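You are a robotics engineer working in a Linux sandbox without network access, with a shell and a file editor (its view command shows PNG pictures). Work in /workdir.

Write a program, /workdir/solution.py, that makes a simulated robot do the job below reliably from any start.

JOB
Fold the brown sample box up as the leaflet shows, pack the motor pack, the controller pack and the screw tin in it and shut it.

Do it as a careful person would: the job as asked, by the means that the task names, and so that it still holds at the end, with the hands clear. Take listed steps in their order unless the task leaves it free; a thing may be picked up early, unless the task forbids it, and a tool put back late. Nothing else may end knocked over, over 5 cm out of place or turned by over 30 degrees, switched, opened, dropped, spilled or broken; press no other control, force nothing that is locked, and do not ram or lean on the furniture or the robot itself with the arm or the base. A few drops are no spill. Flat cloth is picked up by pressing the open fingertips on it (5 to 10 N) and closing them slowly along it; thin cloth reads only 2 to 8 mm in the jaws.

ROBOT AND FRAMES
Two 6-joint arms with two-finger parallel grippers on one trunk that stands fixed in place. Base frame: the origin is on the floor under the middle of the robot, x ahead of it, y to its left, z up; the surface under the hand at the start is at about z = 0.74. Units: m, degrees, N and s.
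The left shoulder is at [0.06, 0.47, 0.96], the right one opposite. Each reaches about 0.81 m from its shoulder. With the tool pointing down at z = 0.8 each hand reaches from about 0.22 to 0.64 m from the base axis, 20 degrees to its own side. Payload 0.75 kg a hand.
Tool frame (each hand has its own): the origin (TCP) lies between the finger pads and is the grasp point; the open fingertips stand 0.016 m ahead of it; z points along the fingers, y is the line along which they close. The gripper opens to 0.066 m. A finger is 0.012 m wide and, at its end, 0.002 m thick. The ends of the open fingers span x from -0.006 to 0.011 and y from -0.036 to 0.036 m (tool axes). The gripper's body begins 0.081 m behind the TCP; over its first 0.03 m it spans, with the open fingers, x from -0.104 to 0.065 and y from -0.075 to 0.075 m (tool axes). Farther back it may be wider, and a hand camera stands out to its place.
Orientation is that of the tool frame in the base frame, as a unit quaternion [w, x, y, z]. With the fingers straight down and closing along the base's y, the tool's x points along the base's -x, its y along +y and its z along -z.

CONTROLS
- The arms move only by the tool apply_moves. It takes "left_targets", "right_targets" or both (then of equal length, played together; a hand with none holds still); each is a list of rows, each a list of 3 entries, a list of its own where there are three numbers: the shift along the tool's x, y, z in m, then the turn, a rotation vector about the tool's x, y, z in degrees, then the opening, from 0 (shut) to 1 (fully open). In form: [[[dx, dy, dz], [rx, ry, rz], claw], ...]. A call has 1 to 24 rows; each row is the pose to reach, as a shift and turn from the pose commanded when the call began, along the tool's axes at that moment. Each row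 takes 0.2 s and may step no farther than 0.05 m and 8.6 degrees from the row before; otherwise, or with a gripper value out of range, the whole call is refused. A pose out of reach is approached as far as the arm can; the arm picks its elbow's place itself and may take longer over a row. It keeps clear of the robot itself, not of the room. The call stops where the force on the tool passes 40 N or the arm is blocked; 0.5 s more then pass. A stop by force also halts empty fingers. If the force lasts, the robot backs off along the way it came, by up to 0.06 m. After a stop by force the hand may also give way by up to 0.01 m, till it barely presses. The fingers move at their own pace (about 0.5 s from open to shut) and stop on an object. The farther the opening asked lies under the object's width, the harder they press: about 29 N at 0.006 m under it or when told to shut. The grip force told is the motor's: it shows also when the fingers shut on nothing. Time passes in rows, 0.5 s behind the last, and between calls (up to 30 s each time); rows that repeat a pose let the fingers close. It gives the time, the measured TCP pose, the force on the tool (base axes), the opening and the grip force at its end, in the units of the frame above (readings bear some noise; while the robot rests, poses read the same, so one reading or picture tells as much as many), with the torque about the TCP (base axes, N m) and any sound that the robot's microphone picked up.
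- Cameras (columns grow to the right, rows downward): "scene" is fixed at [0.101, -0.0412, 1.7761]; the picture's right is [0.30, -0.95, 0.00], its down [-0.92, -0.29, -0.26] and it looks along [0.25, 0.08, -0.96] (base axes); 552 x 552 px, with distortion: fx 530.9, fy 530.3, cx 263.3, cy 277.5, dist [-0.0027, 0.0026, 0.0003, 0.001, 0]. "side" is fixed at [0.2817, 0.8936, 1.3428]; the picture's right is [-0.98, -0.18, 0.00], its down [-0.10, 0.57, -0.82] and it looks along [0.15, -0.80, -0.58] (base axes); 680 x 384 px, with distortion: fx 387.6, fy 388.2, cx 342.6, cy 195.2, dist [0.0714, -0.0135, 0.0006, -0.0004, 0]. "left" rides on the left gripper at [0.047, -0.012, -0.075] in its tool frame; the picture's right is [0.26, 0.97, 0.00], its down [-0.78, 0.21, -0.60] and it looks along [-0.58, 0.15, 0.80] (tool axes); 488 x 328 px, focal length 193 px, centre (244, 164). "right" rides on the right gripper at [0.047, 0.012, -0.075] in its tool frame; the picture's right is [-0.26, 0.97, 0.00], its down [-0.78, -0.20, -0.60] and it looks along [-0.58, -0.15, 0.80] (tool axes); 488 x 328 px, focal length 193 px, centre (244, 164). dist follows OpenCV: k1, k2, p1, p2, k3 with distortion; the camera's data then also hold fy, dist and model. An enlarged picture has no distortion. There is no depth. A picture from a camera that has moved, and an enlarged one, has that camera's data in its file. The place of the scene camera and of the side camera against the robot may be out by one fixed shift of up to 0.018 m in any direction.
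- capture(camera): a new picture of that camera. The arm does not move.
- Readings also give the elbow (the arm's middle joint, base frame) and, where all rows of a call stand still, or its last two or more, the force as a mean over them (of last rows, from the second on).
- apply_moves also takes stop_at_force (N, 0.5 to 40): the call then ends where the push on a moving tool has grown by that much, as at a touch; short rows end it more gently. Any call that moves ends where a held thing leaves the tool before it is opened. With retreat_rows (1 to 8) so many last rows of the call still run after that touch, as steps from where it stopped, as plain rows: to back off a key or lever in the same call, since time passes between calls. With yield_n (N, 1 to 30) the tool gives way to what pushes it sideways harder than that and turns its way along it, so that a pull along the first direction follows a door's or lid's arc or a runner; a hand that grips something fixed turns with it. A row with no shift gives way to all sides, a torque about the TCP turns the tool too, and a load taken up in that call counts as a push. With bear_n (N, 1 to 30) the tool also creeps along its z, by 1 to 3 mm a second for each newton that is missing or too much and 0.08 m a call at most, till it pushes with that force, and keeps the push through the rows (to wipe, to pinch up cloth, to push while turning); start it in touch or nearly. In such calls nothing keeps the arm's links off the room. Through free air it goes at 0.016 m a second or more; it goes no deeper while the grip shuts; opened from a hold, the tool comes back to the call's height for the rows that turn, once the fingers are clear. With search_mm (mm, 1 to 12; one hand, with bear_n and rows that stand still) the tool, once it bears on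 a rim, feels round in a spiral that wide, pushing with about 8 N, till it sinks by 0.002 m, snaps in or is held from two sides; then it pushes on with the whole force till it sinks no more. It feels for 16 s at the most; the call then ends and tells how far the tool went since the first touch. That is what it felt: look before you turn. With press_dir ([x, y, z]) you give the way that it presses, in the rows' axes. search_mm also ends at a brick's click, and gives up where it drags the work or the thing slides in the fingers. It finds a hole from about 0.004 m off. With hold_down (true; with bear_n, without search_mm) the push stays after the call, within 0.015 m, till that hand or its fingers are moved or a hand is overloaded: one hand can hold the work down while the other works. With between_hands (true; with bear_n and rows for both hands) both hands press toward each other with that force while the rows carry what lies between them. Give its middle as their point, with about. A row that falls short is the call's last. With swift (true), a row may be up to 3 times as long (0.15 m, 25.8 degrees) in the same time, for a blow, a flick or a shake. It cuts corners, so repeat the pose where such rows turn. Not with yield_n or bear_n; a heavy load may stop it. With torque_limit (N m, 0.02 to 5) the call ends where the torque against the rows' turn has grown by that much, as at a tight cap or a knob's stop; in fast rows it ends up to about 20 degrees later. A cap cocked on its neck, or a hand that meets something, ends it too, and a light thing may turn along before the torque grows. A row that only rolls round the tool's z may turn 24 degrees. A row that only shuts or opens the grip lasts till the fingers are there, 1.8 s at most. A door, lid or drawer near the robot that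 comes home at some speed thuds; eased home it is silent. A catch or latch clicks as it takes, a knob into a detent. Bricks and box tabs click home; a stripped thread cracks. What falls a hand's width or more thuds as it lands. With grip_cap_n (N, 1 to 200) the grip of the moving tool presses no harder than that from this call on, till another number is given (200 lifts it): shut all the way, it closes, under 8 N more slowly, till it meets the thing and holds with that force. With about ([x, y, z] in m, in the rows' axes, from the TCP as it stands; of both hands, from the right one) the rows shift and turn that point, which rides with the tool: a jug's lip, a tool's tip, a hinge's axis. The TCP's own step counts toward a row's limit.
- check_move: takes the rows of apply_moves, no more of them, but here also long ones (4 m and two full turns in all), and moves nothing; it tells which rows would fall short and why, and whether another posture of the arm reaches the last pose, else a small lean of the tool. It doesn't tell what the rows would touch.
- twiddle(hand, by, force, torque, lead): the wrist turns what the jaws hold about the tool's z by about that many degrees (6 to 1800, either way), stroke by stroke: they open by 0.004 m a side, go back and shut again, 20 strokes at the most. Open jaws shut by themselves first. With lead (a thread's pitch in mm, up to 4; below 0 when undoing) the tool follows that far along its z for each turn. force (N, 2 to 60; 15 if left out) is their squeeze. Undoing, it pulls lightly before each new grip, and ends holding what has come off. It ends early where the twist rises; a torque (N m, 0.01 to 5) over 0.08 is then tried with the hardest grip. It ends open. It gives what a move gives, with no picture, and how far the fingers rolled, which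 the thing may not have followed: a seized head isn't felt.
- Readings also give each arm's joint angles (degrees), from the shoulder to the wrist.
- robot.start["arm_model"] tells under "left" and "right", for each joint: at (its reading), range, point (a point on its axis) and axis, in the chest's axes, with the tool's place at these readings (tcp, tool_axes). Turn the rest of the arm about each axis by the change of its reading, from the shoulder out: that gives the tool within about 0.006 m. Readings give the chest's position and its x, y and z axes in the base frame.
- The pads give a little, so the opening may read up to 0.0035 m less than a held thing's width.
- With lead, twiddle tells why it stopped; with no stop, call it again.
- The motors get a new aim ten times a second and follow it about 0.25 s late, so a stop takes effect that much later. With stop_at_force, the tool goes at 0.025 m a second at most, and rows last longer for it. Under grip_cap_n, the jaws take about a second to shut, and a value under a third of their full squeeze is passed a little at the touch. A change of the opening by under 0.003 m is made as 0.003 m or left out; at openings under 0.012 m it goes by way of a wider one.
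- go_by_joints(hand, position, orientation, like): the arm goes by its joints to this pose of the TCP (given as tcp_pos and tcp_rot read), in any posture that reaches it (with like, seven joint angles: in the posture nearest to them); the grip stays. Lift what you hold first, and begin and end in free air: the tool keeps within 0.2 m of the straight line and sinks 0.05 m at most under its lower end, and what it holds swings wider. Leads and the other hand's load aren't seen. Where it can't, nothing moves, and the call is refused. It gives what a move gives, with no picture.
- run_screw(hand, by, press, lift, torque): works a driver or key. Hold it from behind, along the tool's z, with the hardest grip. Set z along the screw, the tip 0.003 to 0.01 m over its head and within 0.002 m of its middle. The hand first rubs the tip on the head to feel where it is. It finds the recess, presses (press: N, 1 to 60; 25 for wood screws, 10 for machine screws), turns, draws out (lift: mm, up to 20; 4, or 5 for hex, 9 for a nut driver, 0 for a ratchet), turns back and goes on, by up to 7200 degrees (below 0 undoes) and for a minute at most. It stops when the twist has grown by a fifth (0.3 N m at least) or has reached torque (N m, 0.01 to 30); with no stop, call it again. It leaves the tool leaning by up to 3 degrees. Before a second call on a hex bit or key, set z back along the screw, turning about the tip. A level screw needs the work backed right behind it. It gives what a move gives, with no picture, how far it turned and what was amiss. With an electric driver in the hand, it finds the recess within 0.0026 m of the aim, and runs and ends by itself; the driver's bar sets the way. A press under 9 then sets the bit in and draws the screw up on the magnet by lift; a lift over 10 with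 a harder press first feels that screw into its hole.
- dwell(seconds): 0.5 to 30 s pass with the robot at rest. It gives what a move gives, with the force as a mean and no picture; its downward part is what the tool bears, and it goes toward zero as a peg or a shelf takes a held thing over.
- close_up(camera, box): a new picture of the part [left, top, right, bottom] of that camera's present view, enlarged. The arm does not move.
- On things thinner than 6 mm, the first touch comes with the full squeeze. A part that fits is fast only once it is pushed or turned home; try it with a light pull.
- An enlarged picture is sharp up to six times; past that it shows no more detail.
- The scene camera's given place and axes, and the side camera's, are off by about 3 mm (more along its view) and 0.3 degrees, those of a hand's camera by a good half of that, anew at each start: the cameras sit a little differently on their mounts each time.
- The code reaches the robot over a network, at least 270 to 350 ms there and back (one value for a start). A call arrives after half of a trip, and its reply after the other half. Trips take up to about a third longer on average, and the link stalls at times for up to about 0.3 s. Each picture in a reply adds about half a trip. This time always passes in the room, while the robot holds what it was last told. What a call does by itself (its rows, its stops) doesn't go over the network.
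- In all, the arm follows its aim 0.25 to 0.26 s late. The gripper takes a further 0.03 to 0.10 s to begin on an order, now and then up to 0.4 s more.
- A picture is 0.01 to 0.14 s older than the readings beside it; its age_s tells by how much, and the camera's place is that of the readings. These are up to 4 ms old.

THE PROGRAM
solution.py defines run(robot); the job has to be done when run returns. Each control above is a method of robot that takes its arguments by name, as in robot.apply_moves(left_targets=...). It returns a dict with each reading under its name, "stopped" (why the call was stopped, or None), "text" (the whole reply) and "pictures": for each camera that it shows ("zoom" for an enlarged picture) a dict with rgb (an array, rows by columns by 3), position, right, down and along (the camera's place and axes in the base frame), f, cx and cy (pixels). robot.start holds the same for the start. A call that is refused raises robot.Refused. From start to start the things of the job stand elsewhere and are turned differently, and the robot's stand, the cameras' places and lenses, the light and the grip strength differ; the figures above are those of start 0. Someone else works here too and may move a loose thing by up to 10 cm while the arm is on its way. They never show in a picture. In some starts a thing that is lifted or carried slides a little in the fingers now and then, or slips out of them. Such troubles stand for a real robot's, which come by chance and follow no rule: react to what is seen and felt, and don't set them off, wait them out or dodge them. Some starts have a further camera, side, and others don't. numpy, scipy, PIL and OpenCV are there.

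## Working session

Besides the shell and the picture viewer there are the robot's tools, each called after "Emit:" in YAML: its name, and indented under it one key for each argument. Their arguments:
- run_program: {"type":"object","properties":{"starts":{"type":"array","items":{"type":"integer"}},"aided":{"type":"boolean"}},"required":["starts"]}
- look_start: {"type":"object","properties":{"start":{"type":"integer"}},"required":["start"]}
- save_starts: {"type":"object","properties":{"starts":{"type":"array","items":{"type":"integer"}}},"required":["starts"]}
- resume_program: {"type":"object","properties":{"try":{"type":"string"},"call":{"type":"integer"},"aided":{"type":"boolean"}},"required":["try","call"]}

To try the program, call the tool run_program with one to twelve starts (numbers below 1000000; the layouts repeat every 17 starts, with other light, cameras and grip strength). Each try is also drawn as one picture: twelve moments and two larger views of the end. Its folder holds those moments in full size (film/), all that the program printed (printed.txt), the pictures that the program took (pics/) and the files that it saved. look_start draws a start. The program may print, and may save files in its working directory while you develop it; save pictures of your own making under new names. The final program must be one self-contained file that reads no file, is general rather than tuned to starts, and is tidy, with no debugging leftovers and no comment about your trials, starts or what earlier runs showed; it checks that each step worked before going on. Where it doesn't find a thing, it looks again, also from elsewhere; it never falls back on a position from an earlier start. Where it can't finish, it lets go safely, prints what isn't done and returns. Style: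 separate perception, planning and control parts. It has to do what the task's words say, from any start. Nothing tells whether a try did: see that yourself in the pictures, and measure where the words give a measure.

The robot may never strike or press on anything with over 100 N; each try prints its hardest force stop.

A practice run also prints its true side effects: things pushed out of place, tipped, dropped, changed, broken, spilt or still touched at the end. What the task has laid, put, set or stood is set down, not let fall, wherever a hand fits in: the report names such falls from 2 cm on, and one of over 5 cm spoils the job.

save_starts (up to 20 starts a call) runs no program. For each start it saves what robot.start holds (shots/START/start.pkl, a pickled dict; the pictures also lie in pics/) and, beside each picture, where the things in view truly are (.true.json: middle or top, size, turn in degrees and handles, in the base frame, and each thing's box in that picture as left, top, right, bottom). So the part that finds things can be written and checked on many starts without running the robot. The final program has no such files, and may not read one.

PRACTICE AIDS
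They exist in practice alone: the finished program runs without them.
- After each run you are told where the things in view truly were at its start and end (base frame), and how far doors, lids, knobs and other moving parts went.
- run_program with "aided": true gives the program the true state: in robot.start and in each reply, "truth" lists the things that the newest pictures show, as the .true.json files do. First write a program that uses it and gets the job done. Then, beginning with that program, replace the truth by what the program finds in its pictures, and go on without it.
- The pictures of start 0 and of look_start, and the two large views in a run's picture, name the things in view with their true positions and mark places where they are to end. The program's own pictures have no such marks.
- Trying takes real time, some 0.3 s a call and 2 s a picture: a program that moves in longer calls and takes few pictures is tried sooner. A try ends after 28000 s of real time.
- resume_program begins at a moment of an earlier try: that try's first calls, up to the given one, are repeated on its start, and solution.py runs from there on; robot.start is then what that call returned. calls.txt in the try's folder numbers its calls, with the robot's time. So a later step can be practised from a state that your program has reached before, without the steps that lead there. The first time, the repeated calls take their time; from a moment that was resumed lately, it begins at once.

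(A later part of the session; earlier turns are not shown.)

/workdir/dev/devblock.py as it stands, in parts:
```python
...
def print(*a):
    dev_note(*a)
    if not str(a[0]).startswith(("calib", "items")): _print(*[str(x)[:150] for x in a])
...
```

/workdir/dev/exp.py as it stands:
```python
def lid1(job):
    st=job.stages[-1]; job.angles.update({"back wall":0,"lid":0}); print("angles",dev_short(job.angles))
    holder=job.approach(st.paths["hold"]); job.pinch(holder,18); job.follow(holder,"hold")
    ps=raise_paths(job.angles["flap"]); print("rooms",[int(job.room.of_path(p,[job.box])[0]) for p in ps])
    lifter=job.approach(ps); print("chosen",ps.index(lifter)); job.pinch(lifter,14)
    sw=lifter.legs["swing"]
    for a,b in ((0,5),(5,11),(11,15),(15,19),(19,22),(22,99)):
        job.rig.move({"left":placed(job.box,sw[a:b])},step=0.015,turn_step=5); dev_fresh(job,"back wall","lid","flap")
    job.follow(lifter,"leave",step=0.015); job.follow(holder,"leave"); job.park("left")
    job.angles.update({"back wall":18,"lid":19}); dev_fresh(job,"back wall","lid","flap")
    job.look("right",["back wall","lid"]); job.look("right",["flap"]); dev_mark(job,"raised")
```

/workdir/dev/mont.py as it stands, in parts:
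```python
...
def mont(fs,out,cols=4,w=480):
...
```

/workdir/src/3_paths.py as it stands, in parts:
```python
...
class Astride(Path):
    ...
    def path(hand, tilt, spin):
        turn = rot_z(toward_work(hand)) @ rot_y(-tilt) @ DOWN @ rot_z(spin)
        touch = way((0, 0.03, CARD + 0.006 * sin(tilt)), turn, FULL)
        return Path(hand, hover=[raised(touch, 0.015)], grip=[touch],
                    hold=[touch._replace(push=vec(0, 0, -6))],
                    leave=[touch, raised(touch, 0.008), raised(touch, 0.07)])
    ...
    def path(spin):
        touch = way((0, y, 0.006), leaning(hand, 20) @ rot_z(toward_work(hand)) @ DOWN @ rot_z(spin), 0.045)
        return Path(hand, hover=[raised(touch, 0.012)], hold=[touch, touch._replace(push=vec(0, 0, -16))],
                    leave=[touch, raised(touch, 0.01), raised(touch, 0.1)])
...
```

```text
front wall, attempt 1: dev abort roll
front wall, attempt 2: the tabs have not clicked into their slots
front wall, attempt 3: the box is not to be seen as it should be
front wall, attempt 4: the tabs have not clicked into their slots
Stopped: 4 attempts have failed. Not done: front wall, ears tucked, near wing, far wing, flap, packing, lid.
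END 4 FW=14 WT=16 IW=23 FS=61 FFE=77 FBE=75 NS=61 NFE=63 NBE=74 clock 865 real 1848 cpu 17

start 10: the program ran to its end; ended at 1039 s after 489 calls; force stops 0; side effects: none; picture: runs/063_start10/film.png
truly, at the start (base frame, m): brown sample box middle [0.49, 0.165, 0.741], turned 12.0 degrees; motor pack middle [0.483, -0.186, 0.751], turned 162.0 degrees; brown sample box inside top [0.49, 0.167, 0.743], turned 12.0 degrees; controller pack middle [0.409, -0.09, 0.75], turned -135.0 degrees; screw tin middle [0.613, -0.121, 0.75], turned 119.0 degrees; brown sample box left front ear middle [0.398, 0.041, 0.741], turned to -0.0 degrees (shut 90.0, open 0.0); brown sample box left side middle [0.376, 0.141, 0.741], turned to 0.0 degrees (shut 90.0, open 0.0); brown sample box left back ear middle [0.355, 0.239, 0.741], turned to 0.0 degrees (shut 90.0, open 0.0); brown sample box inner wall middle [0.523, 0.012, 0.741], turned to -0.0 degrees (shut 90.0, open 0.0); brown sample box wall top middle [0.518, 0.039, 0.741], turned to -0.0 degrees (shut 90.0, open 0.0); brown sample box front wall middle [0.512, 0.066, 0.741], turned to -0.0 degrees (shut 90.0, open 0.0); brown sample box back wall middle [0.468, 0.264, 0.741], turned to -0.0 degrees (shut 90.0, open 0.0); brown sample box left lid wing middle [0.344, 0.339, 0.741], turned to 0.0 degrees (shut 90.0, open 0.0); brown sample box lid middle [0.448, 0.358, 0.741], turned to 0.0 degrees (shut 90.0, open 0.0); brown sample box right side middle [0.603, 0.19, 0.741], turned to 0.0 degrees (shut 90.0, open 0.0); brown sample box right back ear middle [0.582, 0.289, 0.741], turned to 0.0 degrees (shut 90.0, open 0.0)
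truly, at the end (base frame, m): brown sample box middle [0.406, -0.021, 0.741], turned -4.0 degrees; motor pack middle [0.369, 0.011, 0.754], turned 176.0 degrees; brown sample box inside top [0.406, -0.019, 0.743], turned -4.0 degrees; controller pack middle [0.446, -0.012, 0.753], turned -95.0 degrees; screw tin middle [0.369, -0.049, 0.753], turned 159.0 degrees
truly, parts that move: brown sample box left front ear turns from 90 (shut) to 0 (open) degrees: -0 at the start, -8.6 to 145.3 on the way, 89.6 at the end; brown sample box left side turns from 90 (shut) to 0 (open) degrees: 0 at the start, 0 to 138.4 on the way, 89.9 at the end; brown sample box left back ear turns from 90 (shut) to 0 (open) degrees: 0 at the start, -8.9 to 172 on the way, 89.4 at the end; brown sample box inner wall turns from 90 (shut) to 0 (open) degrees: -0 at the start, -0 to 110 on the way, 88.5 at the end; brown sample box wall top turns from 90 (shut) to 0 (open) degrees: -0 at the start, -0 to 97.5 on the way, 90.6 at the end; brown sample box front wall turns from 90 (shut) to 0 (open) degrees: -0 at the start, -0.3 to 90.5 on the way, 89.4 at the end; brown sample box back wall turns from 90 (shut) to 0 (open) degrees: -0 at the start, -1 to 90.6 on the way, 87.3 at the end; brown sample box left lid wing turns from 90 (shut) to 0 (open) degrees: 0 at the start, 0 to 172 on the way, 95.8 at the end
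lid, attempt 1: dev abort flap
The box is folded, packed and shut.
END 11 FW=89 WT=91 IW=88 BW=87 lid=91 flap=88 FS=91 FFE=90 FBE=90 fw_=96 NS=90 NFE=90 NBE=89 nw_=96 clock 1039 real 2153 cpu 22

start 11: the program ran to its end; ended at 1041 s after 505 calls; force stops 0; side effects: none; picture: runs/063_start11/film.png
truly, at the start (base frame, m): brown sample box middle [0.338, 0.142, 0.741], turned -15.0 degrees; motor pack middle [0.405, -0.126, 0.751], turned 13.0 degrees; brown sample box inside top [0.338, 0.143, 0.743], turned -15.0 degrees; controller pack middle [0.542, 0.067, 0.75], turned -169.0 degrees; screw tin middle [0.23, -0.119, 0.75], turned -78.0 degrees; brown sample box inner wall middle [0.297, -0.01, 0.741], turned to -0.0 degrees (shut 90.0, open 0.0); brown sample box wall top middle [0.304, 0.017, 0.741], turned to -0.0 degrees (shut 90.0, open 0.0); brown sample box left side middle [0.226, 0.172, 0.741], turned to 0.0 degrees (shut 90.0, open 0.0); brown sample box right front ear middle [0.423, 0.012, 0.741], turned to -0.0 degrees (shut 90.0, open 0.0); brown sample box left front ear middle [0.199, 0.073, 0.741], turned to -0.0 degrees (shut 90.0, open 0.0); brown sample box front wall middle [0.311, 0.044, 0.741], turned to -0.0 degrees (shut 90.0, open 0.0); brown sample box left back ear middle [0.253, 0.269, 0.741], turned to 0.0 degrees (shut 90.0, open 0.0); brown sample box back wall middle [0.365, 0.239, 0.741], turned to -0.0 degrees (shut 90.0, open 0.0); brown sample box right side middle [0.45, 0.111, 0.741], turned to 0.0 degrees (shut 90.0, open 0.0); brown sample box right back ear middle [0.476, 0.208, 0.741], turned to 0.0 degrees (shut 90.0, open 0.0); brown sample box left lid wing middle [0.289,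 0.363, 0.741], turned to 0.0 degrees (shut 90.0, open 0.0)
truly, at the end (base frame, m): brown sample box middle [0.377, -0.059, 0.741], turned -1.0 degrees; motor pack middle [0.339, -0.033, 0.754], turned 0.0 degrees; brown sample box inside top [0.377, -0.057, 0.743], turned -1.0 degrees; controller pack middle [0.413, -0.066, 0.753], turned 148.0 degrees; screw tin middle [0.347, -0.085, 0.753], turned -19.0 degrees
truly, parts that move: brown sample box inner wall turns from 90 (shut) to 0 (open) degrees: -0 at the start, -0 to 109.4 on the way, 89.2 at the end; brown sample box wall top turns from 90 (shut) to 0 (open) degrees: -0 at the start, -0 to 97.3 on the way, 90 at the end; brown sample box left side turns from 90 (shut) to 0 (open) degrees: 0 at the start, 0 to 142.6 on the way, 89.3 at the end; brown sample box right front ear turns from 90 (shut) to 0 (open) degrees: -0 at the start, -7.6 to 145.1 on the way, 89.6 at the end; brown sample box left front ear turns from 90 (shut) to 0 (open) degrees: -0 at the start, -17 to 145.4 on the way, 89.6 at the end; brown sample box front wall turns from 90 (shut) to 0 (open) degrees: -0 at the start, -0 to 90.5 on the way, 89.4 at the end; brown sample box left back ear turns from 90 (shut) to 0 (open) degrees: 0 at the start, -17 to 172 on the way, 89.4 at the end; brown sample box back wall turns from 90 (shut) to 0 (open) degrees: -0 at the start, -1.2 to 90.6 on the way, 87.5 at the end
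lid, attempt 1: the lid is not down with its flap inside
The box is folded, packed and shut.
END 11 FW=89 WT=90 IW=89 BW=88 lid=93 flap=87 FS=91 FFE=90 FBE=90 fw_=94 NS=89 NFE=90 NBE=89 nw_=95 clock 1041 real 2197 cpu 23
```

```bash
cd /workdir && cat dev/lg.py && cat dev/lid.py && cat dev/fw.py && cat dev/devblock.py
```

```text
import sys,glob,re
# usage: lg.py run start stage [maxlines] [regex-exclude]
run,st,stage=sys.argv[1:4]; mx=int(sys.argv[4]) if len(sys.argv)>4 else 60
ex=sys.argv[5] if len(sys.argv)>5 else 'travel|park'
for s in st.split(','):
    f=glob.glob(f'/workdir/runs/{run}*_start{s}/log.txt')[0]; print('==',s)
    on=stage=='-'; n=0
    for l in open(f):
        if ' STAGE ' in l and stage!='-': on=stage in l
        if on and (not re.search(ex,l) or 'STOP' in l or re.search(r'[A-Z]=',l)):
            l=re.sub(r'hand \[[^\]]*\]','',l.rstrip()); l=re.sub(r'\s+',' ',l).replace('[ ','[').replace('roll_front_wall/','').replace('work_on_ears/','')
            print(l[:170]); n+=1
            if n>=mx: break
import sys,glob,re
run=sys.argv[1]; att=int(sys.argv[3]) if len(sys.argv)>3 else 1
for s in sys.argv[2].split(','):
    print('==',s); a=1; on=False; last=''
    for l in open(glob.glob(f'/workdir/runs/{run}*_start{s}/log.txt')[0]):
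        if ' STAGE ' in l: on='STAGE lid' in l
        if not on: continue
        if 'attempt' in l:
            if a==att: print(l.strip()[:90])
            a+=1
        if a!=att: continue
        l=re.sub(r'\s+',' ',re.sub(r'hand \[[^\]]*\]','',l.rstrip())).replace('[ ','[')
        if re.match(r'\d+ shut/',l): last=re.sub(r' (op [\d.]+/\d+)| (BW|lid|flap|nw_)=\d+|lag |shut/','',l)
        elif ' TRUE ' in l:
            print(last[:100],'=>',*[round(float(v)) for v in re.findall(r"', (-?[\d.]+),",l)],'t'+l.split('tilt ')[1]); last=''
        elif 'LOOK' in l and "('" in l: print(l.split(' vs true')[1].replace('back wall','BW'))
import sys,glob,re
run=sys.argv[1]; att=int(sys.argv[3]) if len(sys.argv)>3 else 1
for s in sys.argv[2].split(','):
    print('==',s); a=1; on=False
    for l in open(glob.glob(f'/workdir/runs/{run}*_start{s}/log.txt')[0]):
        if ' STAGE ' in l: on='front wall' in l
        if not on: continue
        if 'attempt' in l: a+=1
        if a==att and (re.search(r'roll_front_wall/(lift|over|down|round|pinch|shut)|seat_tabs/press|click|STOP',l) or (att>1 and 'LOOK' in l and 'wall' in l)):
            l=re.sub(r'hand \[[^\]]*\]','',l.rstrip()); print(re.sub(r'\s+',' ',l).replace('[ ','[').replace('roll_front_wall/','')[:150])

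# ---- development block (stripped from the final program)
import pickle as _pk, time as _tm, traceback as _tb, sys as _sys
DEVCFG = {}
D = dict(n=0, truth={}, pics=0, looks=[], t0=_tm.time(), job=None)
TRUE_NAMES = {n: n.replace("far", "right").replace("near", "left").replace(" wing", " lid wing").replace("flap", "lid flap") for n in PANELS}
_log = open("log.txt", "w")
np.set_printoptions(precision=4, suppress=True, linewidth=220)
_print = print
def print(*a):
    dev_note(*a)
    if not str(a[0]).startswith(("calib", "items")): _print(*[str(x)[:150] for x in a])
def dev_note(*a):
    _print(D["n"], *[round(float(x), 4) if isinstance(x, (float, np.floating)) else x for x in a], file=_log, flush=True)
def dev_take(reply):
    for t in reply.get("truth") or []:
        D["truth"][t["name"].replace("brown sample box", "").strip() or "box"] = dict(t, n=D["n"])
def dev_call(rig, name, reply):
    D["n"] += 1; dev_take(reply)
    if name in ("capture", "close_up"): D["pics"] += 1
def dev_true():
    return {n: D["truth"][t]["now"] for n, t in TRUE_NAMES.items() if t in D["truth"] and "now" in D["truth"][t]}
def dev_short(a, ref=None):
    nm = lambda k: {"lid": "lid", "flap": "flap", "far wing": "fw_", "near wing": "nw_"}.get(k) or "".join(w[0] for w in k.split()).upper()
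    return " ".join(f"{nm(k)}={v:.0f}" for k, v in a.items() if (abs(v) > .9 if ref is None else abs(v - ref.get(k, 0)) > 1.5))
def dev_moved(rig, parts, stopped):
    f = _sys._getframe(2); names = []
    while f and len(names) < 2:
        if f.f_code.co_name not in ("move", "follow", "together"): names.append(f.f_code.co_name)
        elif f.f_code.co_name == "follow": names.append("+".join(f.f_locals["legs"]))
        elif f.f_code.co_name == "together": names.append(str(f.f_locals["names"][0] or f.f_locals["names"][1]))
        f = f.f_back
    a = dev_true(); b = D["truth"].get("box", {})
    s = " | ".join(f"{h[0]} lag {(rig.lag(h) * 1000).round().astype(int)} F {np.round(rig.readings[h + '_wrist_force']).astype(int)} op {rig.opening(h) * 1000:.1f}/{rig.readings[h + '_grasp_force']:.0f}" for h in parts)
    heard = [l for l in rig.readings["text"].splitlines() if "heard" in l]
    dev_note("/".join(names[::-1]), s, dev_short(a, D.get("shown", {})), *heard, *(["STOP " + stopped] if stopped else []))
    D["shown"] = {k: (v if abs(v - D.get("shown", {}).get(k, 0)) > 1.5 else D.get("shown", {}).get(k, 0)) for k, v in a.items()}
def dev_angles(job, angles):
    D["prior"] = (tuple(job.box), dict(angles))
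def dev_abort(name):
    import os
    if int(os.getcwd().rsplit("_start", 1)[1].split("_")[0]) in DEVCFG.get(name, ()) and not D.get(name):
        D[name] = 1; raise Trouble("dev abort " + name)
def dev_looked(job, views, fit, creases):
    b = D["truth"].get("box"); e = ""
    if b: e = f"vs true {((np.array(fit.place[:2]) - b['centre'][:2]) * 1000).round(1)} {fit.place.yaw - b['yaw']:.1f} tilt {b.get('tilt')}"
    dev_note("LOOK", np.round(fit.place, 3), e, f"{fit.matched}/{fit.expected}", "hand", (fit.errors[1:] * 1000).round(1).ravel(), [(c, round(job.angles[c]), dev_true().get(c)) for c in creases])
    D["looks"].append(dict(n=D["n"], pics=D["pics"], stage=job.done, cams=[(v[0].position, v[0].axes, v[0].white, v[0].focal, v[0].centre) for v in views], prior=D["prior"], creases=list(creases), true=dev_true(), age={n: D["n"] - D["truth"][t]["n"] for n, t in TRUE_NAMES.items() if t in D["truth"]}, box=b, place=tuple(fit.place),
                           hands={h: tuple(job.rig.arms[h].aim()[:3]) for h in HANDS}, joints={h: job.rig.read_joints(h) for h in HANDS}, items={k: tuple(v) for k, v in job.items.items()}))
    _pk.dump(D["looks"], open("looks.pkl", "wb"))
def dev_items(job):
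    dev_note("ITEMS", [(n[:3], np.round(p, 3), ((np.array(p[:2]) - D["truth"][n]["centre"][:2]) * 1000).round() if n in D["truth"] else None) for n, p in job.items.items()])
class _P(_pk.Pickler):
    def reducer_override(self, o):
        if isinstance(o, type) and globals().get(o.__name__) is o and o.__name__ not in ("cKDTree", "Rotation"): return eval, (f"__import__('builtins')._DEVG['{o.__name__}']",)
        return NotImplemented
def dev_checkpoint(job):
    dev_note("STAGE", job.stages[job.done].name, "clock", job.rig.readings["clock"], "real", round(_tm.time() - D["t0"]), "cpu", round(_tm.process_time()))
    keep = dict(arms=job.rig.arms, err=job.eyes.scene_error, whites=job.eyes.whites, scene=job.eyes.scene_data, readings={k: v for k, v in job.rig.readings.items() if k != "pictures"}, table=job.room.table, leaflet=job.room.leaflet,
                own={k: v for k, v in vars(job).items() if k not in ("rig", "eyes", "stages", "room", "box_planner", "item_planner")}, truth=D["truth"], n=D["n"])
    _P(open(f"check{job.done}.pkl", "wb")).dump(keep)
    if job.done >= DEVCFG.get("until", 99): raise Trouble("dev stop")
def dev_mark(job, name):
    dev_note("MARK", name)
    _P(open(f"mark_{name}.pkl", "wb")).dump(dict(arms=job.rig.arms, readings={k: v for k, v in job.rig.readings.items() if k != "pictures"},
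        own={k: v for k, v in vars(job).items() if k not in ("rig", "eyes", "stages", "room", "box_planner", "item_planner")}, truth=D["truth"], n=D["n"]))
def dev_start(job, robot):
    import builtins; builtins._DEVG = globals()
    dev_take(robot.start)
    if "resume" in DEVCFG:
        import os, glob
        st = os.getcwd().rsplit("_start", 1)[1].split("_")[0]
        k = _pk.load(open(glob.glob("/workdir/runs/%03d*_start%s/check%d.pkl" % (DEVCFG["resume"][0], st, DEVCFG["resume"][1]))[0], "rb"))
        job.rig.arms, job.eyes.scene_error, job.eyes.whites, job.eyes.scene_data = k["arms"], k["err"], k["whites"], k["scene"]
        job.rig.readings = k["readings"]; vars(job).update(k["own"]); D["truth"] = k["truth"]; D["n"] = k["n"]
        job.room = Room({h: a.linkage for h, a in job.rig.arms.items()}, k["table"], k["leaflet"])
        job.box_planner, job.item_planner = BoxPlanner(job.room, job.stages), ItemPlanner(job.room)
    if "at" in DEVCFG:
        k = _pk.load(open(DEVCFG["at"], "rb")); job.rig.arms = k["arms"]; job.rig.readings = k["readings"]; vars(job).update(k["own"]); D["truth"] = k["truth"]; D["n"] = k["n"]
    if "exp" in DEVCFG:
        exec(open("/workdir/dev/exp.py").read(), globals()); globals()[DEVCFG["exp"]](job); job.done = 99
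    return job
def dev_fresh(job, *names):
    for n in names:
        if D["truth"].get(TRUE_NAMES[n], {}).get("n") != D["n"]:
            a = job.angles | dev_true(); m = BoxModel(job.box, a); c = m.panel_corners()[m.NAMES.index(n)].mean(0)
            job.eyes.close_up(c[None], 0.03)
    dev_note("TRUE", [(n, dev_true().get(n), D["n"] - D["truth"].get(TRUE_NAMES[n], {}).get("n", 0)) for n in names], "tilt", D["truth"]["box"].get("tilt"))
    return dev_true()
def dev_end(job):
    print("END", job.done, dev_short(dev_true()), f"clock {job.rig.readings['clock']:.0f} real {_tm.time() - D['t0']:.0f} cpu {_tm.process_time():.0f}")
_run = run
def run(robot):
    if "resume" in DEVCFG:
        robot.start = dict(_pk.load(open("/workdir/shots/0/start.pkl", "rb")), **{k: v for k, v in robot.start.items() if k != "pictures"})
    try: _run(robot)
    except Exception:
        dev_note(_tb.format_exc()); _print(_tb.format_exc()[-400:])
```

```bash
cd /workdir && python3 dev/lg.py 063 3 "lid" 80 | cut -c1-220
```

```text
== 3
395 STAGE lid clock 841.8 real 1668 cpu 17
399 LOOK [0.376 -0.04 1.989] vs true [1.4 -5.6] -0.0 tilt 0 282/288 []
400 pinch/grip r lag [-1 0 -1] F [1 1 1] op 18.2/0
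401 pinch/shut r lag [-3 -1 -1] F [-3 -2 1] op 8.7/15
402 raise_lid/hold r lag [-3 -1 -1] F [0 0 9] op 8.7/16
406 LOOK [0.376 -0.04 1.989] vs true [2. -5.2] -0.0 tilt 0 276/294 []
407 pinch/grip l lag [3 -1 1] F [-1 1 2] op 12.2/0
408 pinch/shut l lag [4 0 1] F [0 0 0] op 2.1/21
409 raise_lid/swing+leave l lag [1 3 1] F [-3 5 1] op 2.3/13 lid=14 flap=29
410 raise_lid/swing+leave l lag [1 0 4] F [2 -2 1] op 2.3/13 lid=6
411 raise_lid/swing+leave l lag [-1 0 3] F [0 0 -2] op 20.2/0 lid=-0 flap=33
412 raise_lid/leave r lag [2 1 1] F [0 0 -1] op 29.7/0
413 travel/travel l lag [0 0 -1] F [-2 -1 -3] op 65.8/0 BW=22
415 TRUE [('back wall', 21.5, 0), ('lid', -0.5, 3), ('flap', 32.7, 3)] tilt 0
419 LOOK [0.375 -0.041 2.407] vs true [2.4 -5.6] -0.6 tilt 0 208/211 [('back wall', 18, 21.5), ('lid', 2, -0.5)]
420 shut/stop r lag [1 -1 0] F [-2 -3 3] op 0.0/17
423 shut/up l lag [2 -1 4] F [-2 3 4] op 65.8/0 WT=92 IW=87 BW=2
424 TRUE [('back wall', 1.5, 0), ('lid', -2.0, 0), ('flap', 69.8, 2), ('near wing', 94.9, 0)] tilt 0
425 shut/wall l lag [0 -3 4] F [-3 3 1] op 45.8/0 | r lag [1 2 0] F [-1 -1 1] op 0.0/17 BW=6
427 TRUE [('back wall', 6.2, 0), ('lid', -2.0, 0), ('flap', 69.8, 5), ('near wing', 94.9, 3)] tilt 0
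428 shut/wings l lag [-2 -3 3] F [-3 3 0] op 59.1/0 | r lag [1 5 2] F [-1 -2 2] op 0.0/16
430 TRUE [('back wall', 6.4, 0), ('lid', -2.0, 0), ('flap', 69.8, 8), ('near wing', 94.9, 6)] tilt 0
431 shut/slack l lag [1 2 0] F [3 -4 -2] op 59.1/0 | r lag [1 4 1] F [-1 0 2] op 0.0/16
433 TRUE [('back wall', 6.4, 0), ('lid', -2.0, 0), ('flap', 69.8, 11), ('near wing', 94.9, 9)] tilt 0
434 shut/over r lag [1 -2 0] F [-1 0 -2] op 0.0/17
436 TRUE [('back wall', 6.4, 0), ('lid', -2.0, 0), ('flap', 69.8, 14), ('near wing', 94.9, 12)] tilt 0
438 LOOK [0.38 -0.034 3.001] vs true [2.1 -5.1] 0.0 tilt 0 105/135 [('lid', 88, -2.0), ('flap', 63, 69.8)]
439 shut/meet l lag [-1 -2 2] F [3 -3 -1] op 59.1/0 | r lag [-3 1 -2] F [-1 0 -4] op 0.0/16
441 TRUE [('back wall', 6.5, 0), ('lid', -2.0, 0), ('flap', 69.8, 19), ('near wing', 94.9, 17)] tilt 0
442 shut/bend l lag [-2 -3 4] F [0 0 -2] op 59.1/0 | r lag [-6 12 8] F [-3 -2 1] op 0.0/17
444 TRUE [('back wall', 6.5, 0), ('lid', -2.0, 0), ('flap', 69.8, 22), ('near wing', 94.9, 20)] tilt 0
445 shut/enter l lag [-3 -7 5] F [-4 4 0] op 59.1/0 | r lag [-3 9 6] F [1 0 1] op 0.0/17
447 TRUE [('back wall', 6.5, 0), ('lid', -2.0, 0), ('flap', 69.8, 25), ('near wing', 94.9, 23)] tilt 0
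448 shut/lower l lag [-3 3 -5] F [-3 3 2] op 59.1/0 | r lag [2 1 1] F [3 2 -2] op 0.0/16
450 TRUE [('back wall', 6.5, 0), ('lid', -2.0, 0), ('flap', 69.8, 28), ('near wing', 94.9, 26)] tilt 0
451 shut/top r lag [0 0 0] F [-3 -4 0] op 0.0/17
453 TRUE [('back wall', 6.5, 0), ('lid', -2.0, 0), ('flap', 69.8, 31), ('near wing', 94.9, 29)] tilt 0
455 LOOK [0.38 -0.034 3.27 ] vs true [1.7 -5.4] 0.3 tilt 0 88/109 [('lid', 88, -2.0), ('flap', 90, 69.8)]
456 shut/home l lag [-1 0 1] F [-3 4 1] op 55.9/0 | r lag [-2 -2 -4] F [1 1 1] op 0.0/17
458 TRUE [('back wall', 6.5, 0), ('lid', -2.0, 0), ('flap', 69.8, 36), ('near wing', 94.9, 34)] tilt 0
459 shut/leave l lag [2 1 4] F [3 -4 -2] op 49.9/0
461 TRUE [('back wall', 6.5, 0), ('lid', -2.0, 0), ('flap', 69.8, 39), ('near wing', 94.9, 37)] tilt 0
462 shut/leave r lag [1 -1 0] F [-1 0 -3] op 0.0/17
464 TRUE [('back wall', 6.5, 0), ('lid', -2.0, 0), ('flap', 69.8, 42), ('near wing', 94.9, 40)] tilt 0
467 LOOK [0.38 -0.033 2.902] vs true [1.6 -3.6] -0.1 tilt 0 137/213 [('lid', 91, -2.0), ('flap', 90, 69.8)]
467 The box is folded, packed and shut.
468 clear_hands/withdraw r lag [1 -2 1] F [0 0 -3] op 16.1/0
469 END 11 FW=89 WT=92 IW=87 BW=6 lid=-2 flap=70 FS=92 FFE=90 FBE=92 fw_=95 NS=90 NFE=90 NBE=92 nw_=95 clock 965 real 1934 cpu 20
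```

```bash
cd /workdir && ls runs/063_start3/pics | tail -40; cat dev/mont.py; sed -n 405,425p runs/063_start3/calls.txt | cut -c1-200; grep -n "^41[0-9] \|^42[0-4] " runs/063_start3/log.txt | cut -c1-200
```

```text
492_zoom.json
492_zoom.png
493_zoom.json
493_zoom.png
495_zoom.json
495_zoom.png
496_zoom.json
496_zoom.png
498_zoom.json
498_zoom.png
499_zoom.json
499_zoom.png
501_zoom.json
501_zoom.png
502_zoom.json
502_zoom.png
505_zoom.json
505_zoom.png
506_zoom.json
506_zoom.png
507_zoom.json
507_zoom.png
508_right.json
508_right.png
510_zoom.json
510_zoom.png
511_zoom.json
511_zoom.png
513_zoom.json
513_zoom.png
514_zoom.json
514_zoom.png
516_zoom.json
516_zoom.png
517_zoom.json
517_zoom.png
519_zoom.json
519_zoom.png
520_right.json
520_right.png
import sys,glob
from PIL import Image, ImageDraw
def mont(fs,out,cols=4,w=480):
    ims=[Image.open(f).convert('RGB') for f in fs]
    ims=[im.resize((w,int(im.height*w/im.width)),Image.LANCZOS) for im in ims]
    rows=[ims[i:i+cols] for i in range(0,len(ims),cols)]
    H=sum(max(i.height for i in r) for r in rows)
    W=Image.new('RGB',(w*min(cols,len(ims)),H)); y=0;k=0
    for r in rows:
        for j,im in enumerate(r):
            W.paste(im,(j*w,y)); ImageDraw.Draw(W).text((j*w+3,y+3),fs[k].split('/')[-1][:-4],fill=(255,0,0)); k+=1
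        y+=max(i.height for i in r)
    W.save(out)
if __name__=='__main__':
    run=sys.argv[1]
    d=sorted(glob.glob('/workdir/runs/*'))[-1] if run=='-' else glob.glob(f'/workdir/runs/{run}*')[0]
    sel=sys.argv[2] if len(sys.argv)>2 else ':'
    fs=[f for f in sorted(glob.glob(d+'/pics/*.png')) if not f.split('/')[-1].startswith('000')]
    if ':' in sel: fs=eval('fs[%s]'%sel)
    else: fs=[fs[int(i)] for i in sel.split(',')]
    print(d,len(fs))
    mont(fs,'/workdir/v/m.png',int(sys.argv[3]) if len(sys.argv)>3 else 4,int(sys.argv[4]) if len(sys.argv)>4 else 400)
405 859.6 s close_up
406 860.1 s capture
407 862.9 s apply_moves
408 864.2 s apply_moves
409 869.8 s apply_moves
410 875.4 s apply_moves
411 878.6 s apply_moves
412 881.5 s apply_moves
413 885.5 s apply_moves
414 885.8 s close_up
415 886.3 s close_up
416 889.8 s apply_moves
417 891.0 s apply_moves
418 891.3 s close_up
419 891.8 s capture
420 894.0 s apply_moves
421 898.5 s apply_moves
422 899.9 s apply_moves
423 905.5 s apply_moves
424 905.8 s close_up
425 908.4 s apply_moves
378:410 raise_lid/swing+leave l lag [1 0 4] F [ 2 -2  1] op 2.3/13 lid=6
379:411 raise_lid/swing+leave l lag [-1  0  3] F [ 0  0 -2] op 20.2/0 lid=-0 flap=33
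380:412 raise_lid/leave r lag [2 1 1] F [ 0  0 -1] op 29.7/0 
381:413 travel/travel l lag [ 0  0 -1] F [-2 -1 -3] op 65.8/0 BW=22
382:415 TRUE [('back wall', 21.5, 0), ('lid', -0.5, 3), ('flap', 32.7, 3)] tilt 0
383:416 travel/travel r lag [1 0 0] F [ 4  2 -2] op 0.0/16 
384:417 travel/travel r lag [ 0 -1  0] F [-3 -1  2] op 0.0/16 
385:419 LOOK [ 0.375 -0.041  2.407] vs true [ 2.4 -5.6] -0.6 tilt 0 208/211 hand [-0.1 -2.1  0.6  4.2 -2.5 -1.6] [('back wall', 18, 21.5), ('lid', 2, -0.5)]
386:420 shut/stop r lag [ 1 -1  0] F [-2 -3  3] op 0.0/17 
387:421 travel/travel l lag [-1 -2  1] F [-2  1  2] op 17.3/0 flap=35
388:422 travel/travel l lag [ 0  1 -2] F [-3  3  3] op 17.0/0 flap=70
389:423 shut/up l lag [ 2 -1  4] F [-2  3  4] op 65.8/0 WT=92 IW=87 BW=2
390:424 TRUE [('back wall', 1.5, 0), ('lid', -2.0, 0), ('flap', 69.8, 2), ('near wing', 94.9, 0)] tilt 0
```

```bash
cd /workdir && python3 - <<'E'
import sys,glob
sys.path.insert(0,'dev')
from mont import mont
fs=sorted(glob.glob('runs/063_start3/pics/*.png'))
print([f.split('/')[-1] for f in fs[-42:-20]])
sel=[f for f in fs if 455<=int(f.split('/')[-1][:3])<=482]
mont(sel[:8],'v/m.png',4,420)
E
```

```text
['443_right.png', '445_scene.png', '446_zoom.png', '449_zoom.png', '450_right.png', '456_zoom.png', '457_left.png', '465_zoom.png', '466_zoom.png', '470_zoom.png', '471_right.png', '476_zoom.png', '478_zoom.png', '479_zoom.png', '481_zoom.png', '482_zoom.png', '484_zoom.png', '485_zoom.png', '487_zoom.png', '488_zoom.png', '489_zoom.png', '490_right.png']
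```

View /workdir/v/m.png

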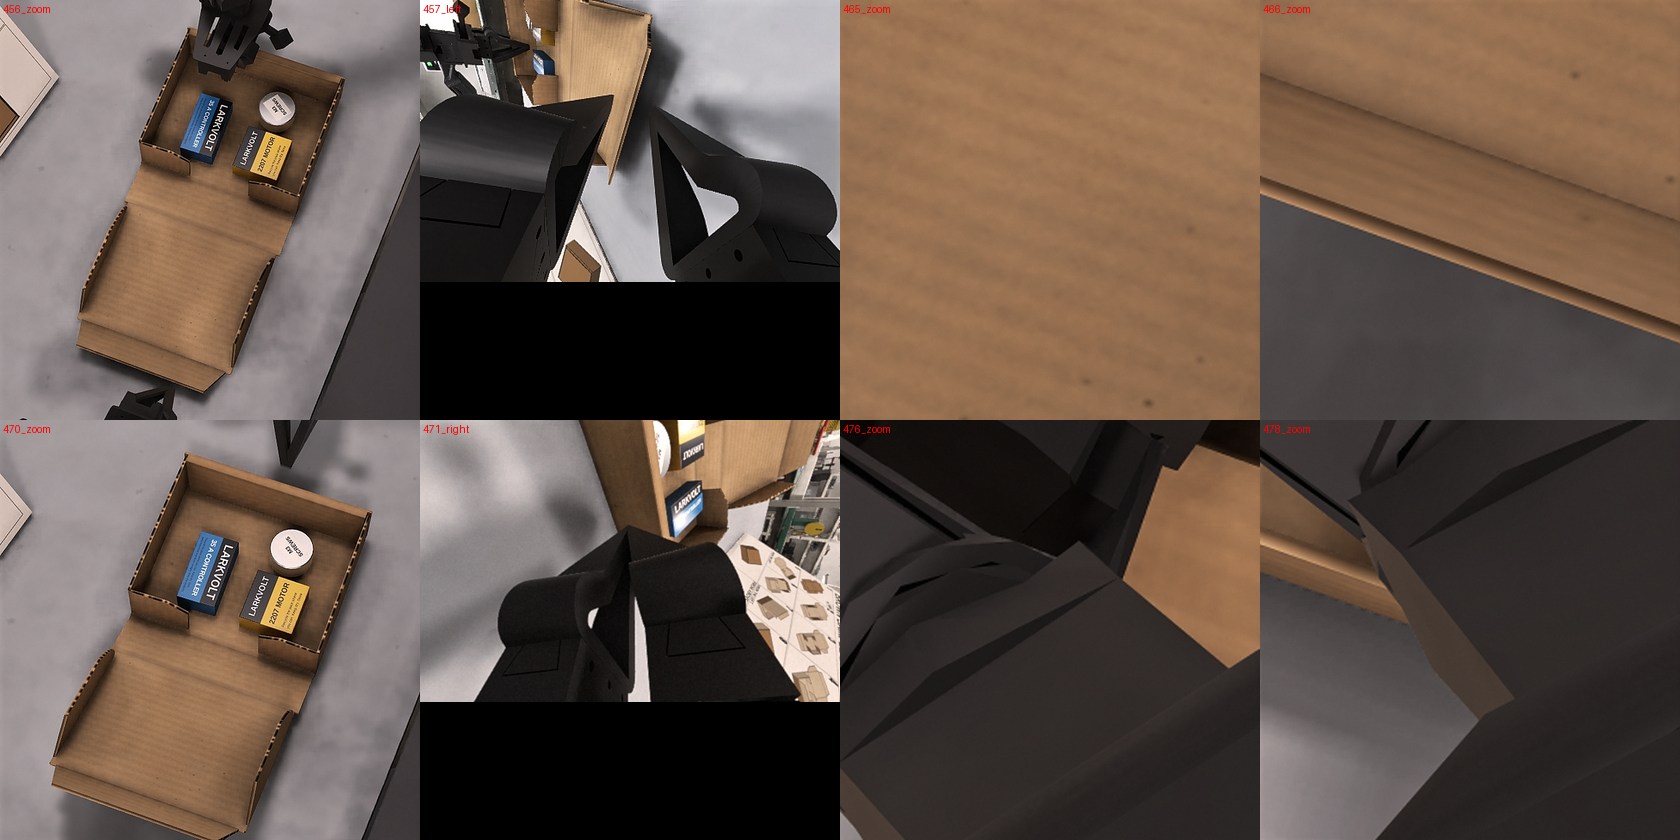

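```bash
cd /workdir && sed -i 's#re.match(r.\\d+ shut/.,l)#re.match(r"\\d+ shut/",l)#' dev/lid.py && python3 dev/lid.py 063 5,6,8,11 1; python3 dev/lid.py 063 10,11 2; python3 dev/lg.py 063 4 lid 14
```

```text
== 5
 => 17 9 36 t0
 [4.9 -0.4] 0.0 tilt 0 195/197 [('BW', 16, 17.4), ('lid', 11, 8.6)]
459 up l [3 3 -1] F [-2 3 2] => 67 18 36 95 t0
461 wall l [3 2 0] F [-3 7 4] | r [-1 3 -1] F [-1 -4 2] => 91 28 36 95 t0
463 wings l [4 2 1] F [-3 6 2] | r [-1 3 -1] F [-1 -4 1] => 91 64 36 95 t0
465 slack l [4 2 1] F [2 -3 1] | r [0 3 -1] F [2 -2 0] => 91 62 36 95 t0
467 over r [-2 1 -1] F [0 0 -3] => 90 62 36 95 t0
 [6.9 0.7] -0.1 tilt 0 130/135 [('lid', 63, 61.4), ('flap', 33, 36.1)]
470 meet l [2 -1 3] F [2 -1 0] | r [-3 -2 -3] F [-4 -5 3] => 88 66 75 95 t0
472 bend l [2 0 2] F [1 1 -2] | r [-3 8 6] F [-2 -6 2] => 86 64 133 95 t0
474 enter l [2 -4 5] F [-2 6 3] | r [-5 8 4] F [0 0 3] => 90 70 124 95 t0
476 lower l [0 1 -2] F [-1 2 4] | r [-2 3 0] F [3 2 -2] FBE=90 NBE=89 => 87 86 91 95 t0
478 top r [-4 1 -1] F [-3 -4 1] => 87 86 91 95 t0
 [4.6 0.4] 0.0 tilt 0 66/101 [('lid', 86, 86.0), ('flap', 90, 91.4)]
482 home l [1 1 -1] F [-2 3 2] | r [-6 -1 -5] F [0 1 2] => 89 92 88 95 t0
484 leave l [4 1 1] F [3 -4 -2] => 89 92 88 95 t0
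485 leave r [-2 1 -1] F [1 1 -3] => 87 92 87 95 t0
 [4.6 -0.7] 0.1 tilt 0 135/199 [('lid', 93, 92.4), ('flap', 90, 87.2)]
== 6
 => 16 9 39 t0
 [-1.7 -1.8] -0.4 tilt 0 207/209 [('BW', 26, 16.3), ('lid', -5, 9.3)]
427 up l [2 2 2] F [-2 4 2] => 65 20 39 96 t0
429 wall l [2 0 3] F [-3 5 3] | r [3 1 0] F [-1 -3 2] => 91 25 39 96 t0
431 wings l [3 2 3] F [-3 6 3] | r [3 1 0] F [-2 -3 1] => 91 60 39 96 t0
433 slack l [1 1 3] F [4 -4 0] | r [3 2 1] F [-1 -1 1] => 91 59 39 96 t0
435 over r [0 -1 -1] F [0 0 -3] => 91 59 39 96 t0
 [-1.8 -1.8] 0.0 tilt 0 137/141 [('lid', 60, 58.5), ('flap', 38, 38.8)]
438 meet l [1 2 3] F [4 -2 -2] | r [1 -3 -1] F [-2 -4 2] => 90 66 63 96 t0
440 bend l [1 2 3] F [1 2 -1] | r [2 4 7] F [-2 -6 2] => 88 62 120 96 t0
442 enter l [0 -5 6] F [-2 6 2] | r [0 6 5] F [1 0 2] => 90 69 118 96 t0
444 lower l [0 -4 9] F [-3 5 11] | r [-1 -4 -6] F [2 -1 -6] => 91 70 77 96 t0
446 top r [7 -16 -7] F [-6 -12 0] FBE=90 NBE=89 => 85 75 111 96 t0
 [-1.9 -0.8] 0.3 tilt 0 98/114 [('lid', 77, 75.4), ('flap', 90, 111.0)]
450 home l [4 4 1] F [-2 5 2] | r [4 -11 -5] F [0 -2 3] => 87 89 97 96 t0
452 leave l [4 6 -3] F [5 -2 -3] => 87 89 91 96 t6
454 leave r [6 -7 0] F [1 -1 -1] => 84 70 82 95 t6
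 [-1.7 -0.9] 0.4 tilt 0 80/166 [('lid', 63, 64.4), ('flap', 80, 76.4)]
460 lid, attempt 1: the lid is not down with its flap inside
== 8
 => 18 9 34 t0
 [1.8 -0.4] -0.0 tilt 0 220/222 [('BW', 16, 18.4), ('lid', 11, 9.3)]
471 up l [3 3 -1] F [-2 4 2] FBE=88 => 68 17 34 95 t0
473 wall l [5 2 0] F [-3 6 4] | r [2 1 0] F [-1 -3 1] FBE=90 => 91 29 34 95 t0
475 wings l [5 1 1] F [-4 6 3] | r [2 1 0] F [-1 -3 0] => 90 65 34 95 t0
477 slack l [4 1 1] F [2 -3 0] | r [3 1 0] F [0 0 1] IW=87 => 90 63 34 95 t0
479 over r [1 -1 -1] F [0 -1 -3] => 90 62 34 95 t0
 [1.9 2. ] 0.4 tilt 0 130/133 [('lid', 70, 62.4), ('flap', 0, 33.8)]
482 meet l [4 1 1] F [2 -1 -1] | r [2 -3 -1] F [-3 -4 2] => 88 67 72 95 t0
484 bend l [4 1 1] F [0 5 0] | r [2 3 6] F [-3 -6 2] => 86 67 128 95 t0
486 enter l [5 -3 5] F [-1 5 2] | r [-1 6 5] F [1 -1 1] => 90 72 123 95 t0
488 lower l [2 1 -1] F [-1 3 4] | r [1 0 0] F [3 2 -3] NBE=89 => 87 86 91 95 t0
490 top r [0 0 1] F [-4 -5 1] => 87 86 91 95 t0
 [1.3 0.6] 0.2 tilt 0 30/31 [('lid', 88, 86.4), ('flap', 90, 91.1)]
496 home l [1 2 -2] F [-2 3 1] | r [-1 -1 -3] F [0 1 1] => 89 92 88 95 t0
498 leave l [4 2 2] F [3 -5 -2] => 89 93 87 95 t0
500 leave r [0 0 1] F [0 0 -3] => 88 93 87 95 t0
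 [1.8 -1.1] 0.1 tilt 0 129/136 [('lid', 93, 93.0), ('flap', 90, 86.7)]
== 11
 => 21 0 38 t0
 [0.7 -2.5] 0.1 tilt 0 151/153 [('BW', 25, 21.4), ('lid', -4, -0.4)]
434 up l [2 2 -1] F [-3 4 2] => 72 5 38 96 t0
436 wall l [6 2 2] F [-2 7 4] | r [3 0 -1] F [-1 -4 0] => 91 22 38 96 t0
438 wings l [5 1 2] F [-2 4 2] | r [2 1 -1] F [-2 -2 1] NBE=94 => 91 60 38 96 t0
440 slack l [3 0 1] F [4 -2 0] | r [3 1 0] F [-1 -1 2] => 91 60 38 96 t0
442 over r [1 -2 -2] F [0 1 -3] => 91 59 38 96 t0
 [1.1 -0.4] 0.5 tilt 0 130/133 [('lid', 60, 58.9), ('flap', 37, 38.4)]
445 meet l [1 0 2] F [1 0 -1] | r [1 -4 -2] F [-1 -4 4] NBE=92 => 89 67 66 96 t0
447 bend l [1 0 2] F [1 3 -2] | r [1 5 6] F [-3 -5 1] => 88 62 126 96 t0
449 enter l [0 -6 4] F [-2 5 2] | r [-1 7 5] F [1 -1 2] => 90 69 120 96 t0
451 lower l [0 -5 7] F [-3 5 11] | r [-1 -4 -6] F [3 0 -7] => 91 71 80 96 t0
453 top r [0 0 1] F [-3 -2 1] => 90 80 68 96 t0
 [0.1 -2.2] -0.2 tilt 0 45/88 [('lid', 82, 80.1), ('flap', 65, 67.0)]
458 lid, attempt 1: the lid is not down with its flap inside
== 10
 [7.6 1.5] -0.4 tilt 0 66/70 [('BW', 56, 75.7), ('lid', 28, 51.1)]
 [7.6 1.6] -0.4 tilt 0 117/124 [('BW', 54, 49.0), ('lid', 30, 51.1)]
463 up l [-1 0 2] F [-3 2 1] => 58 36 71 96 t0
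465 wall l [1 0 1] F [-3 4 2] | r [2 2 1] F [-3 -4 2] => 89 40 71 96 t0
467 wings l [0 0 2] F [-4 6 3] | r [2 3 2] F [-3 -4 2] => 90 62 71 96 t0
468 slack l [0 0 1] F [4 -3 -1] | r [3 3 2] F [-1 0 2] => 90 62 71 96 t0
469 over r [0 0 0] F [0 0 -3] => 90 62 71 96 t0
 [9. 1.] -0.3 tilt 0 179/179 [('lid', 63, 61.7), ('flap', -5, 71.3)]
472 meet l [-3 -2 3] F [2 -2 -1] | r [-2 1 -1] F [-2 -3 1] => 89 62 85 96 t0
474 bend l [-2 -2 4] F [1 3 -1] | r [0 7 9] F [-3 -5 1] => 89 59 131 96 t0
476 enter l [-2 -6 5] F [-3 6 2] | r [1 7 8] F [1 1 3] => 90 70 123 96 t0
477 lower l [-2 -2 0] F [-2 2 4] | r [1 1 1] F [3 2 -2] FBE=90 => 86 83 92 96 t0
478 top r [-1 -1 1] F [-4 -3 0] => 86 83 92 96 t0
 [8.4 0.2] -0.3 tilt 0 89/89 [('lid', 86, 83.2), ('flap', 90, 92.1)]
481 home l [-2 0 0] F [-3 4 2] | r [-3 -2 -3] F [0 0 2] => 90 91 89 96 t0
482 leave l [2 0 3] F [3 -2 -1] => 90 91 89 96 t0
483 leave r [1 -1 1] F [1 0 -3] => 87 91 88 96 t0
 [8.5 0.4] -0.4 tilt 0 147/160 [('lid', 92, 91.0), ('flap', 90, 88.4)]
== 11
 [-0.1 -1.7] 0.3 tilt 0 27/39 [('BW', 49, 77.3), ('lid', 49, 58.2)]
 [0.1 -1. ] 0.3 tilt 0 163/168 [('BW', 50, 50.6), ('lid', 48, 58.2)]
473 up l [2 0 1] F [-2 2 2] => 54 47 65 96 t0
475 wall l [2 1 -1] F [-2 3 2] | r [2 2 1] F [-2 -4 0] => 88 49 65 96 t0
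477 wings l [0 0 0] F [-4 6 2] | r [2 2 2] F [-3 -3 1] => 90 64 65 96 t0
479 slack l [0 1 0] F [2 -4 -3] | r [2 2 0] F [-3 -1 2] => 89 64 65 96 t0
481 over r [1 -1 0] F [0 -2 -4] => 88 64 65 96 t0
 [0.8 -0.9] 0.1 tilt 0 133/138 [('lid', 64, 64.0), ('flap', 66, 65.4)]
484 meet l [0 0 0] F [3 -3 -1] | r [1 -2 -1] F [-1 -3 3] => 87 65 77 96 t0
486 bend l [0 -1 2] F [2 2 -1] | r [0 4 7] F [-3 -5 1] => 85 64 127 96 t0
488 enter l [1 -4 4] F [-3 6 2] | r [-1 8 5] F [0 -2 2] => 86 74 121 96 t0
490 lower l [-2 -1 -2] F [-1 2 3] | r [0 1 0] F [3 2 -2] FBE=90 => 87 84 92 96 t0
492 top r [1 -2 0] F [-4 -2 0] => 87 85 92 96 t0
 [0.6 -0.9] 0.3 tilt 0 67/72 [('lid', 85, 84.6), ('flap', 90, 91.8)]
496 home l [-1 1 -2] F [-3 5 1] | r [-1 -1 -3] F [1 0 3] => 88 93 87 96 t0
498 leave l [2 0 1] F [4 -4 -2] => 88 93 87 95 t0
499 leave r [0 0 1] F [0 -1 -2] => 88 93 87 95 t0
 [0.4 -1.4] 0.1 tilt 0 167/176 [('lid', 92, 92.9), ('flap', 90, 86.7)]
== 4
426 STAGE lid clock 960.2 real 1929 cpu 18
430 LOOK [0.374 -0.034 -2.345] vs true [6.3 3.8] 0.7 tilt 0 267/322 []
431 pinch/grip r lag [0 -1 -1] F [-1 -1 1] op 17.7/0
432 pinch/shut r lag [-1 -2 -3] F [0 0 5] op 8.6/18
433 raise_lid/hold r lag [0 -2 -2] F [0 2 14] op 8.6/19
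437 LOOK [0.374 -0.034 -2.361] vs true [6.2 3.9] 0.6 tilt 0 277/322 []
438 pinch/grip l lag [6 6 7] F [-1 0 4] op 12.2/0 STOP stopped in row 5 (left hand): the force on the tool passed its limit at 48 N (the readings are from after the stop)
438 lid, attempt 1: a move was stopped in row 5 (left hand): the force on the tool passed its limit at 48 N (the readings are from after the stop); the commanded pose is 
439 clear_hands/withdraw r lag [-1 0 -3] F [0 0 -2] op 24.5/0
440 clear_hands/withdraw l lag [0 -1 -2] F [2 -1 -3] op 28.1/0
443 LOOK [0.374 -0.033 -2.739] vs true [6.4 5. ] 0.3 tilt 0 172/178 [('back wall', -4, 0.0), ('lid', 3, -0.0)]
447 LOOK [0.375 -0.033 -2.74 ] vs true [6.6 5.4] 0.3 tilt 0 272/321 []
448 pinch/grip r lag [-1 1 1] F [0 0 1] op 18.4/0
449 pinch/shut r lag [-2 0 -1] F [-2 -1 6] op 8.6/18 IW=90
```

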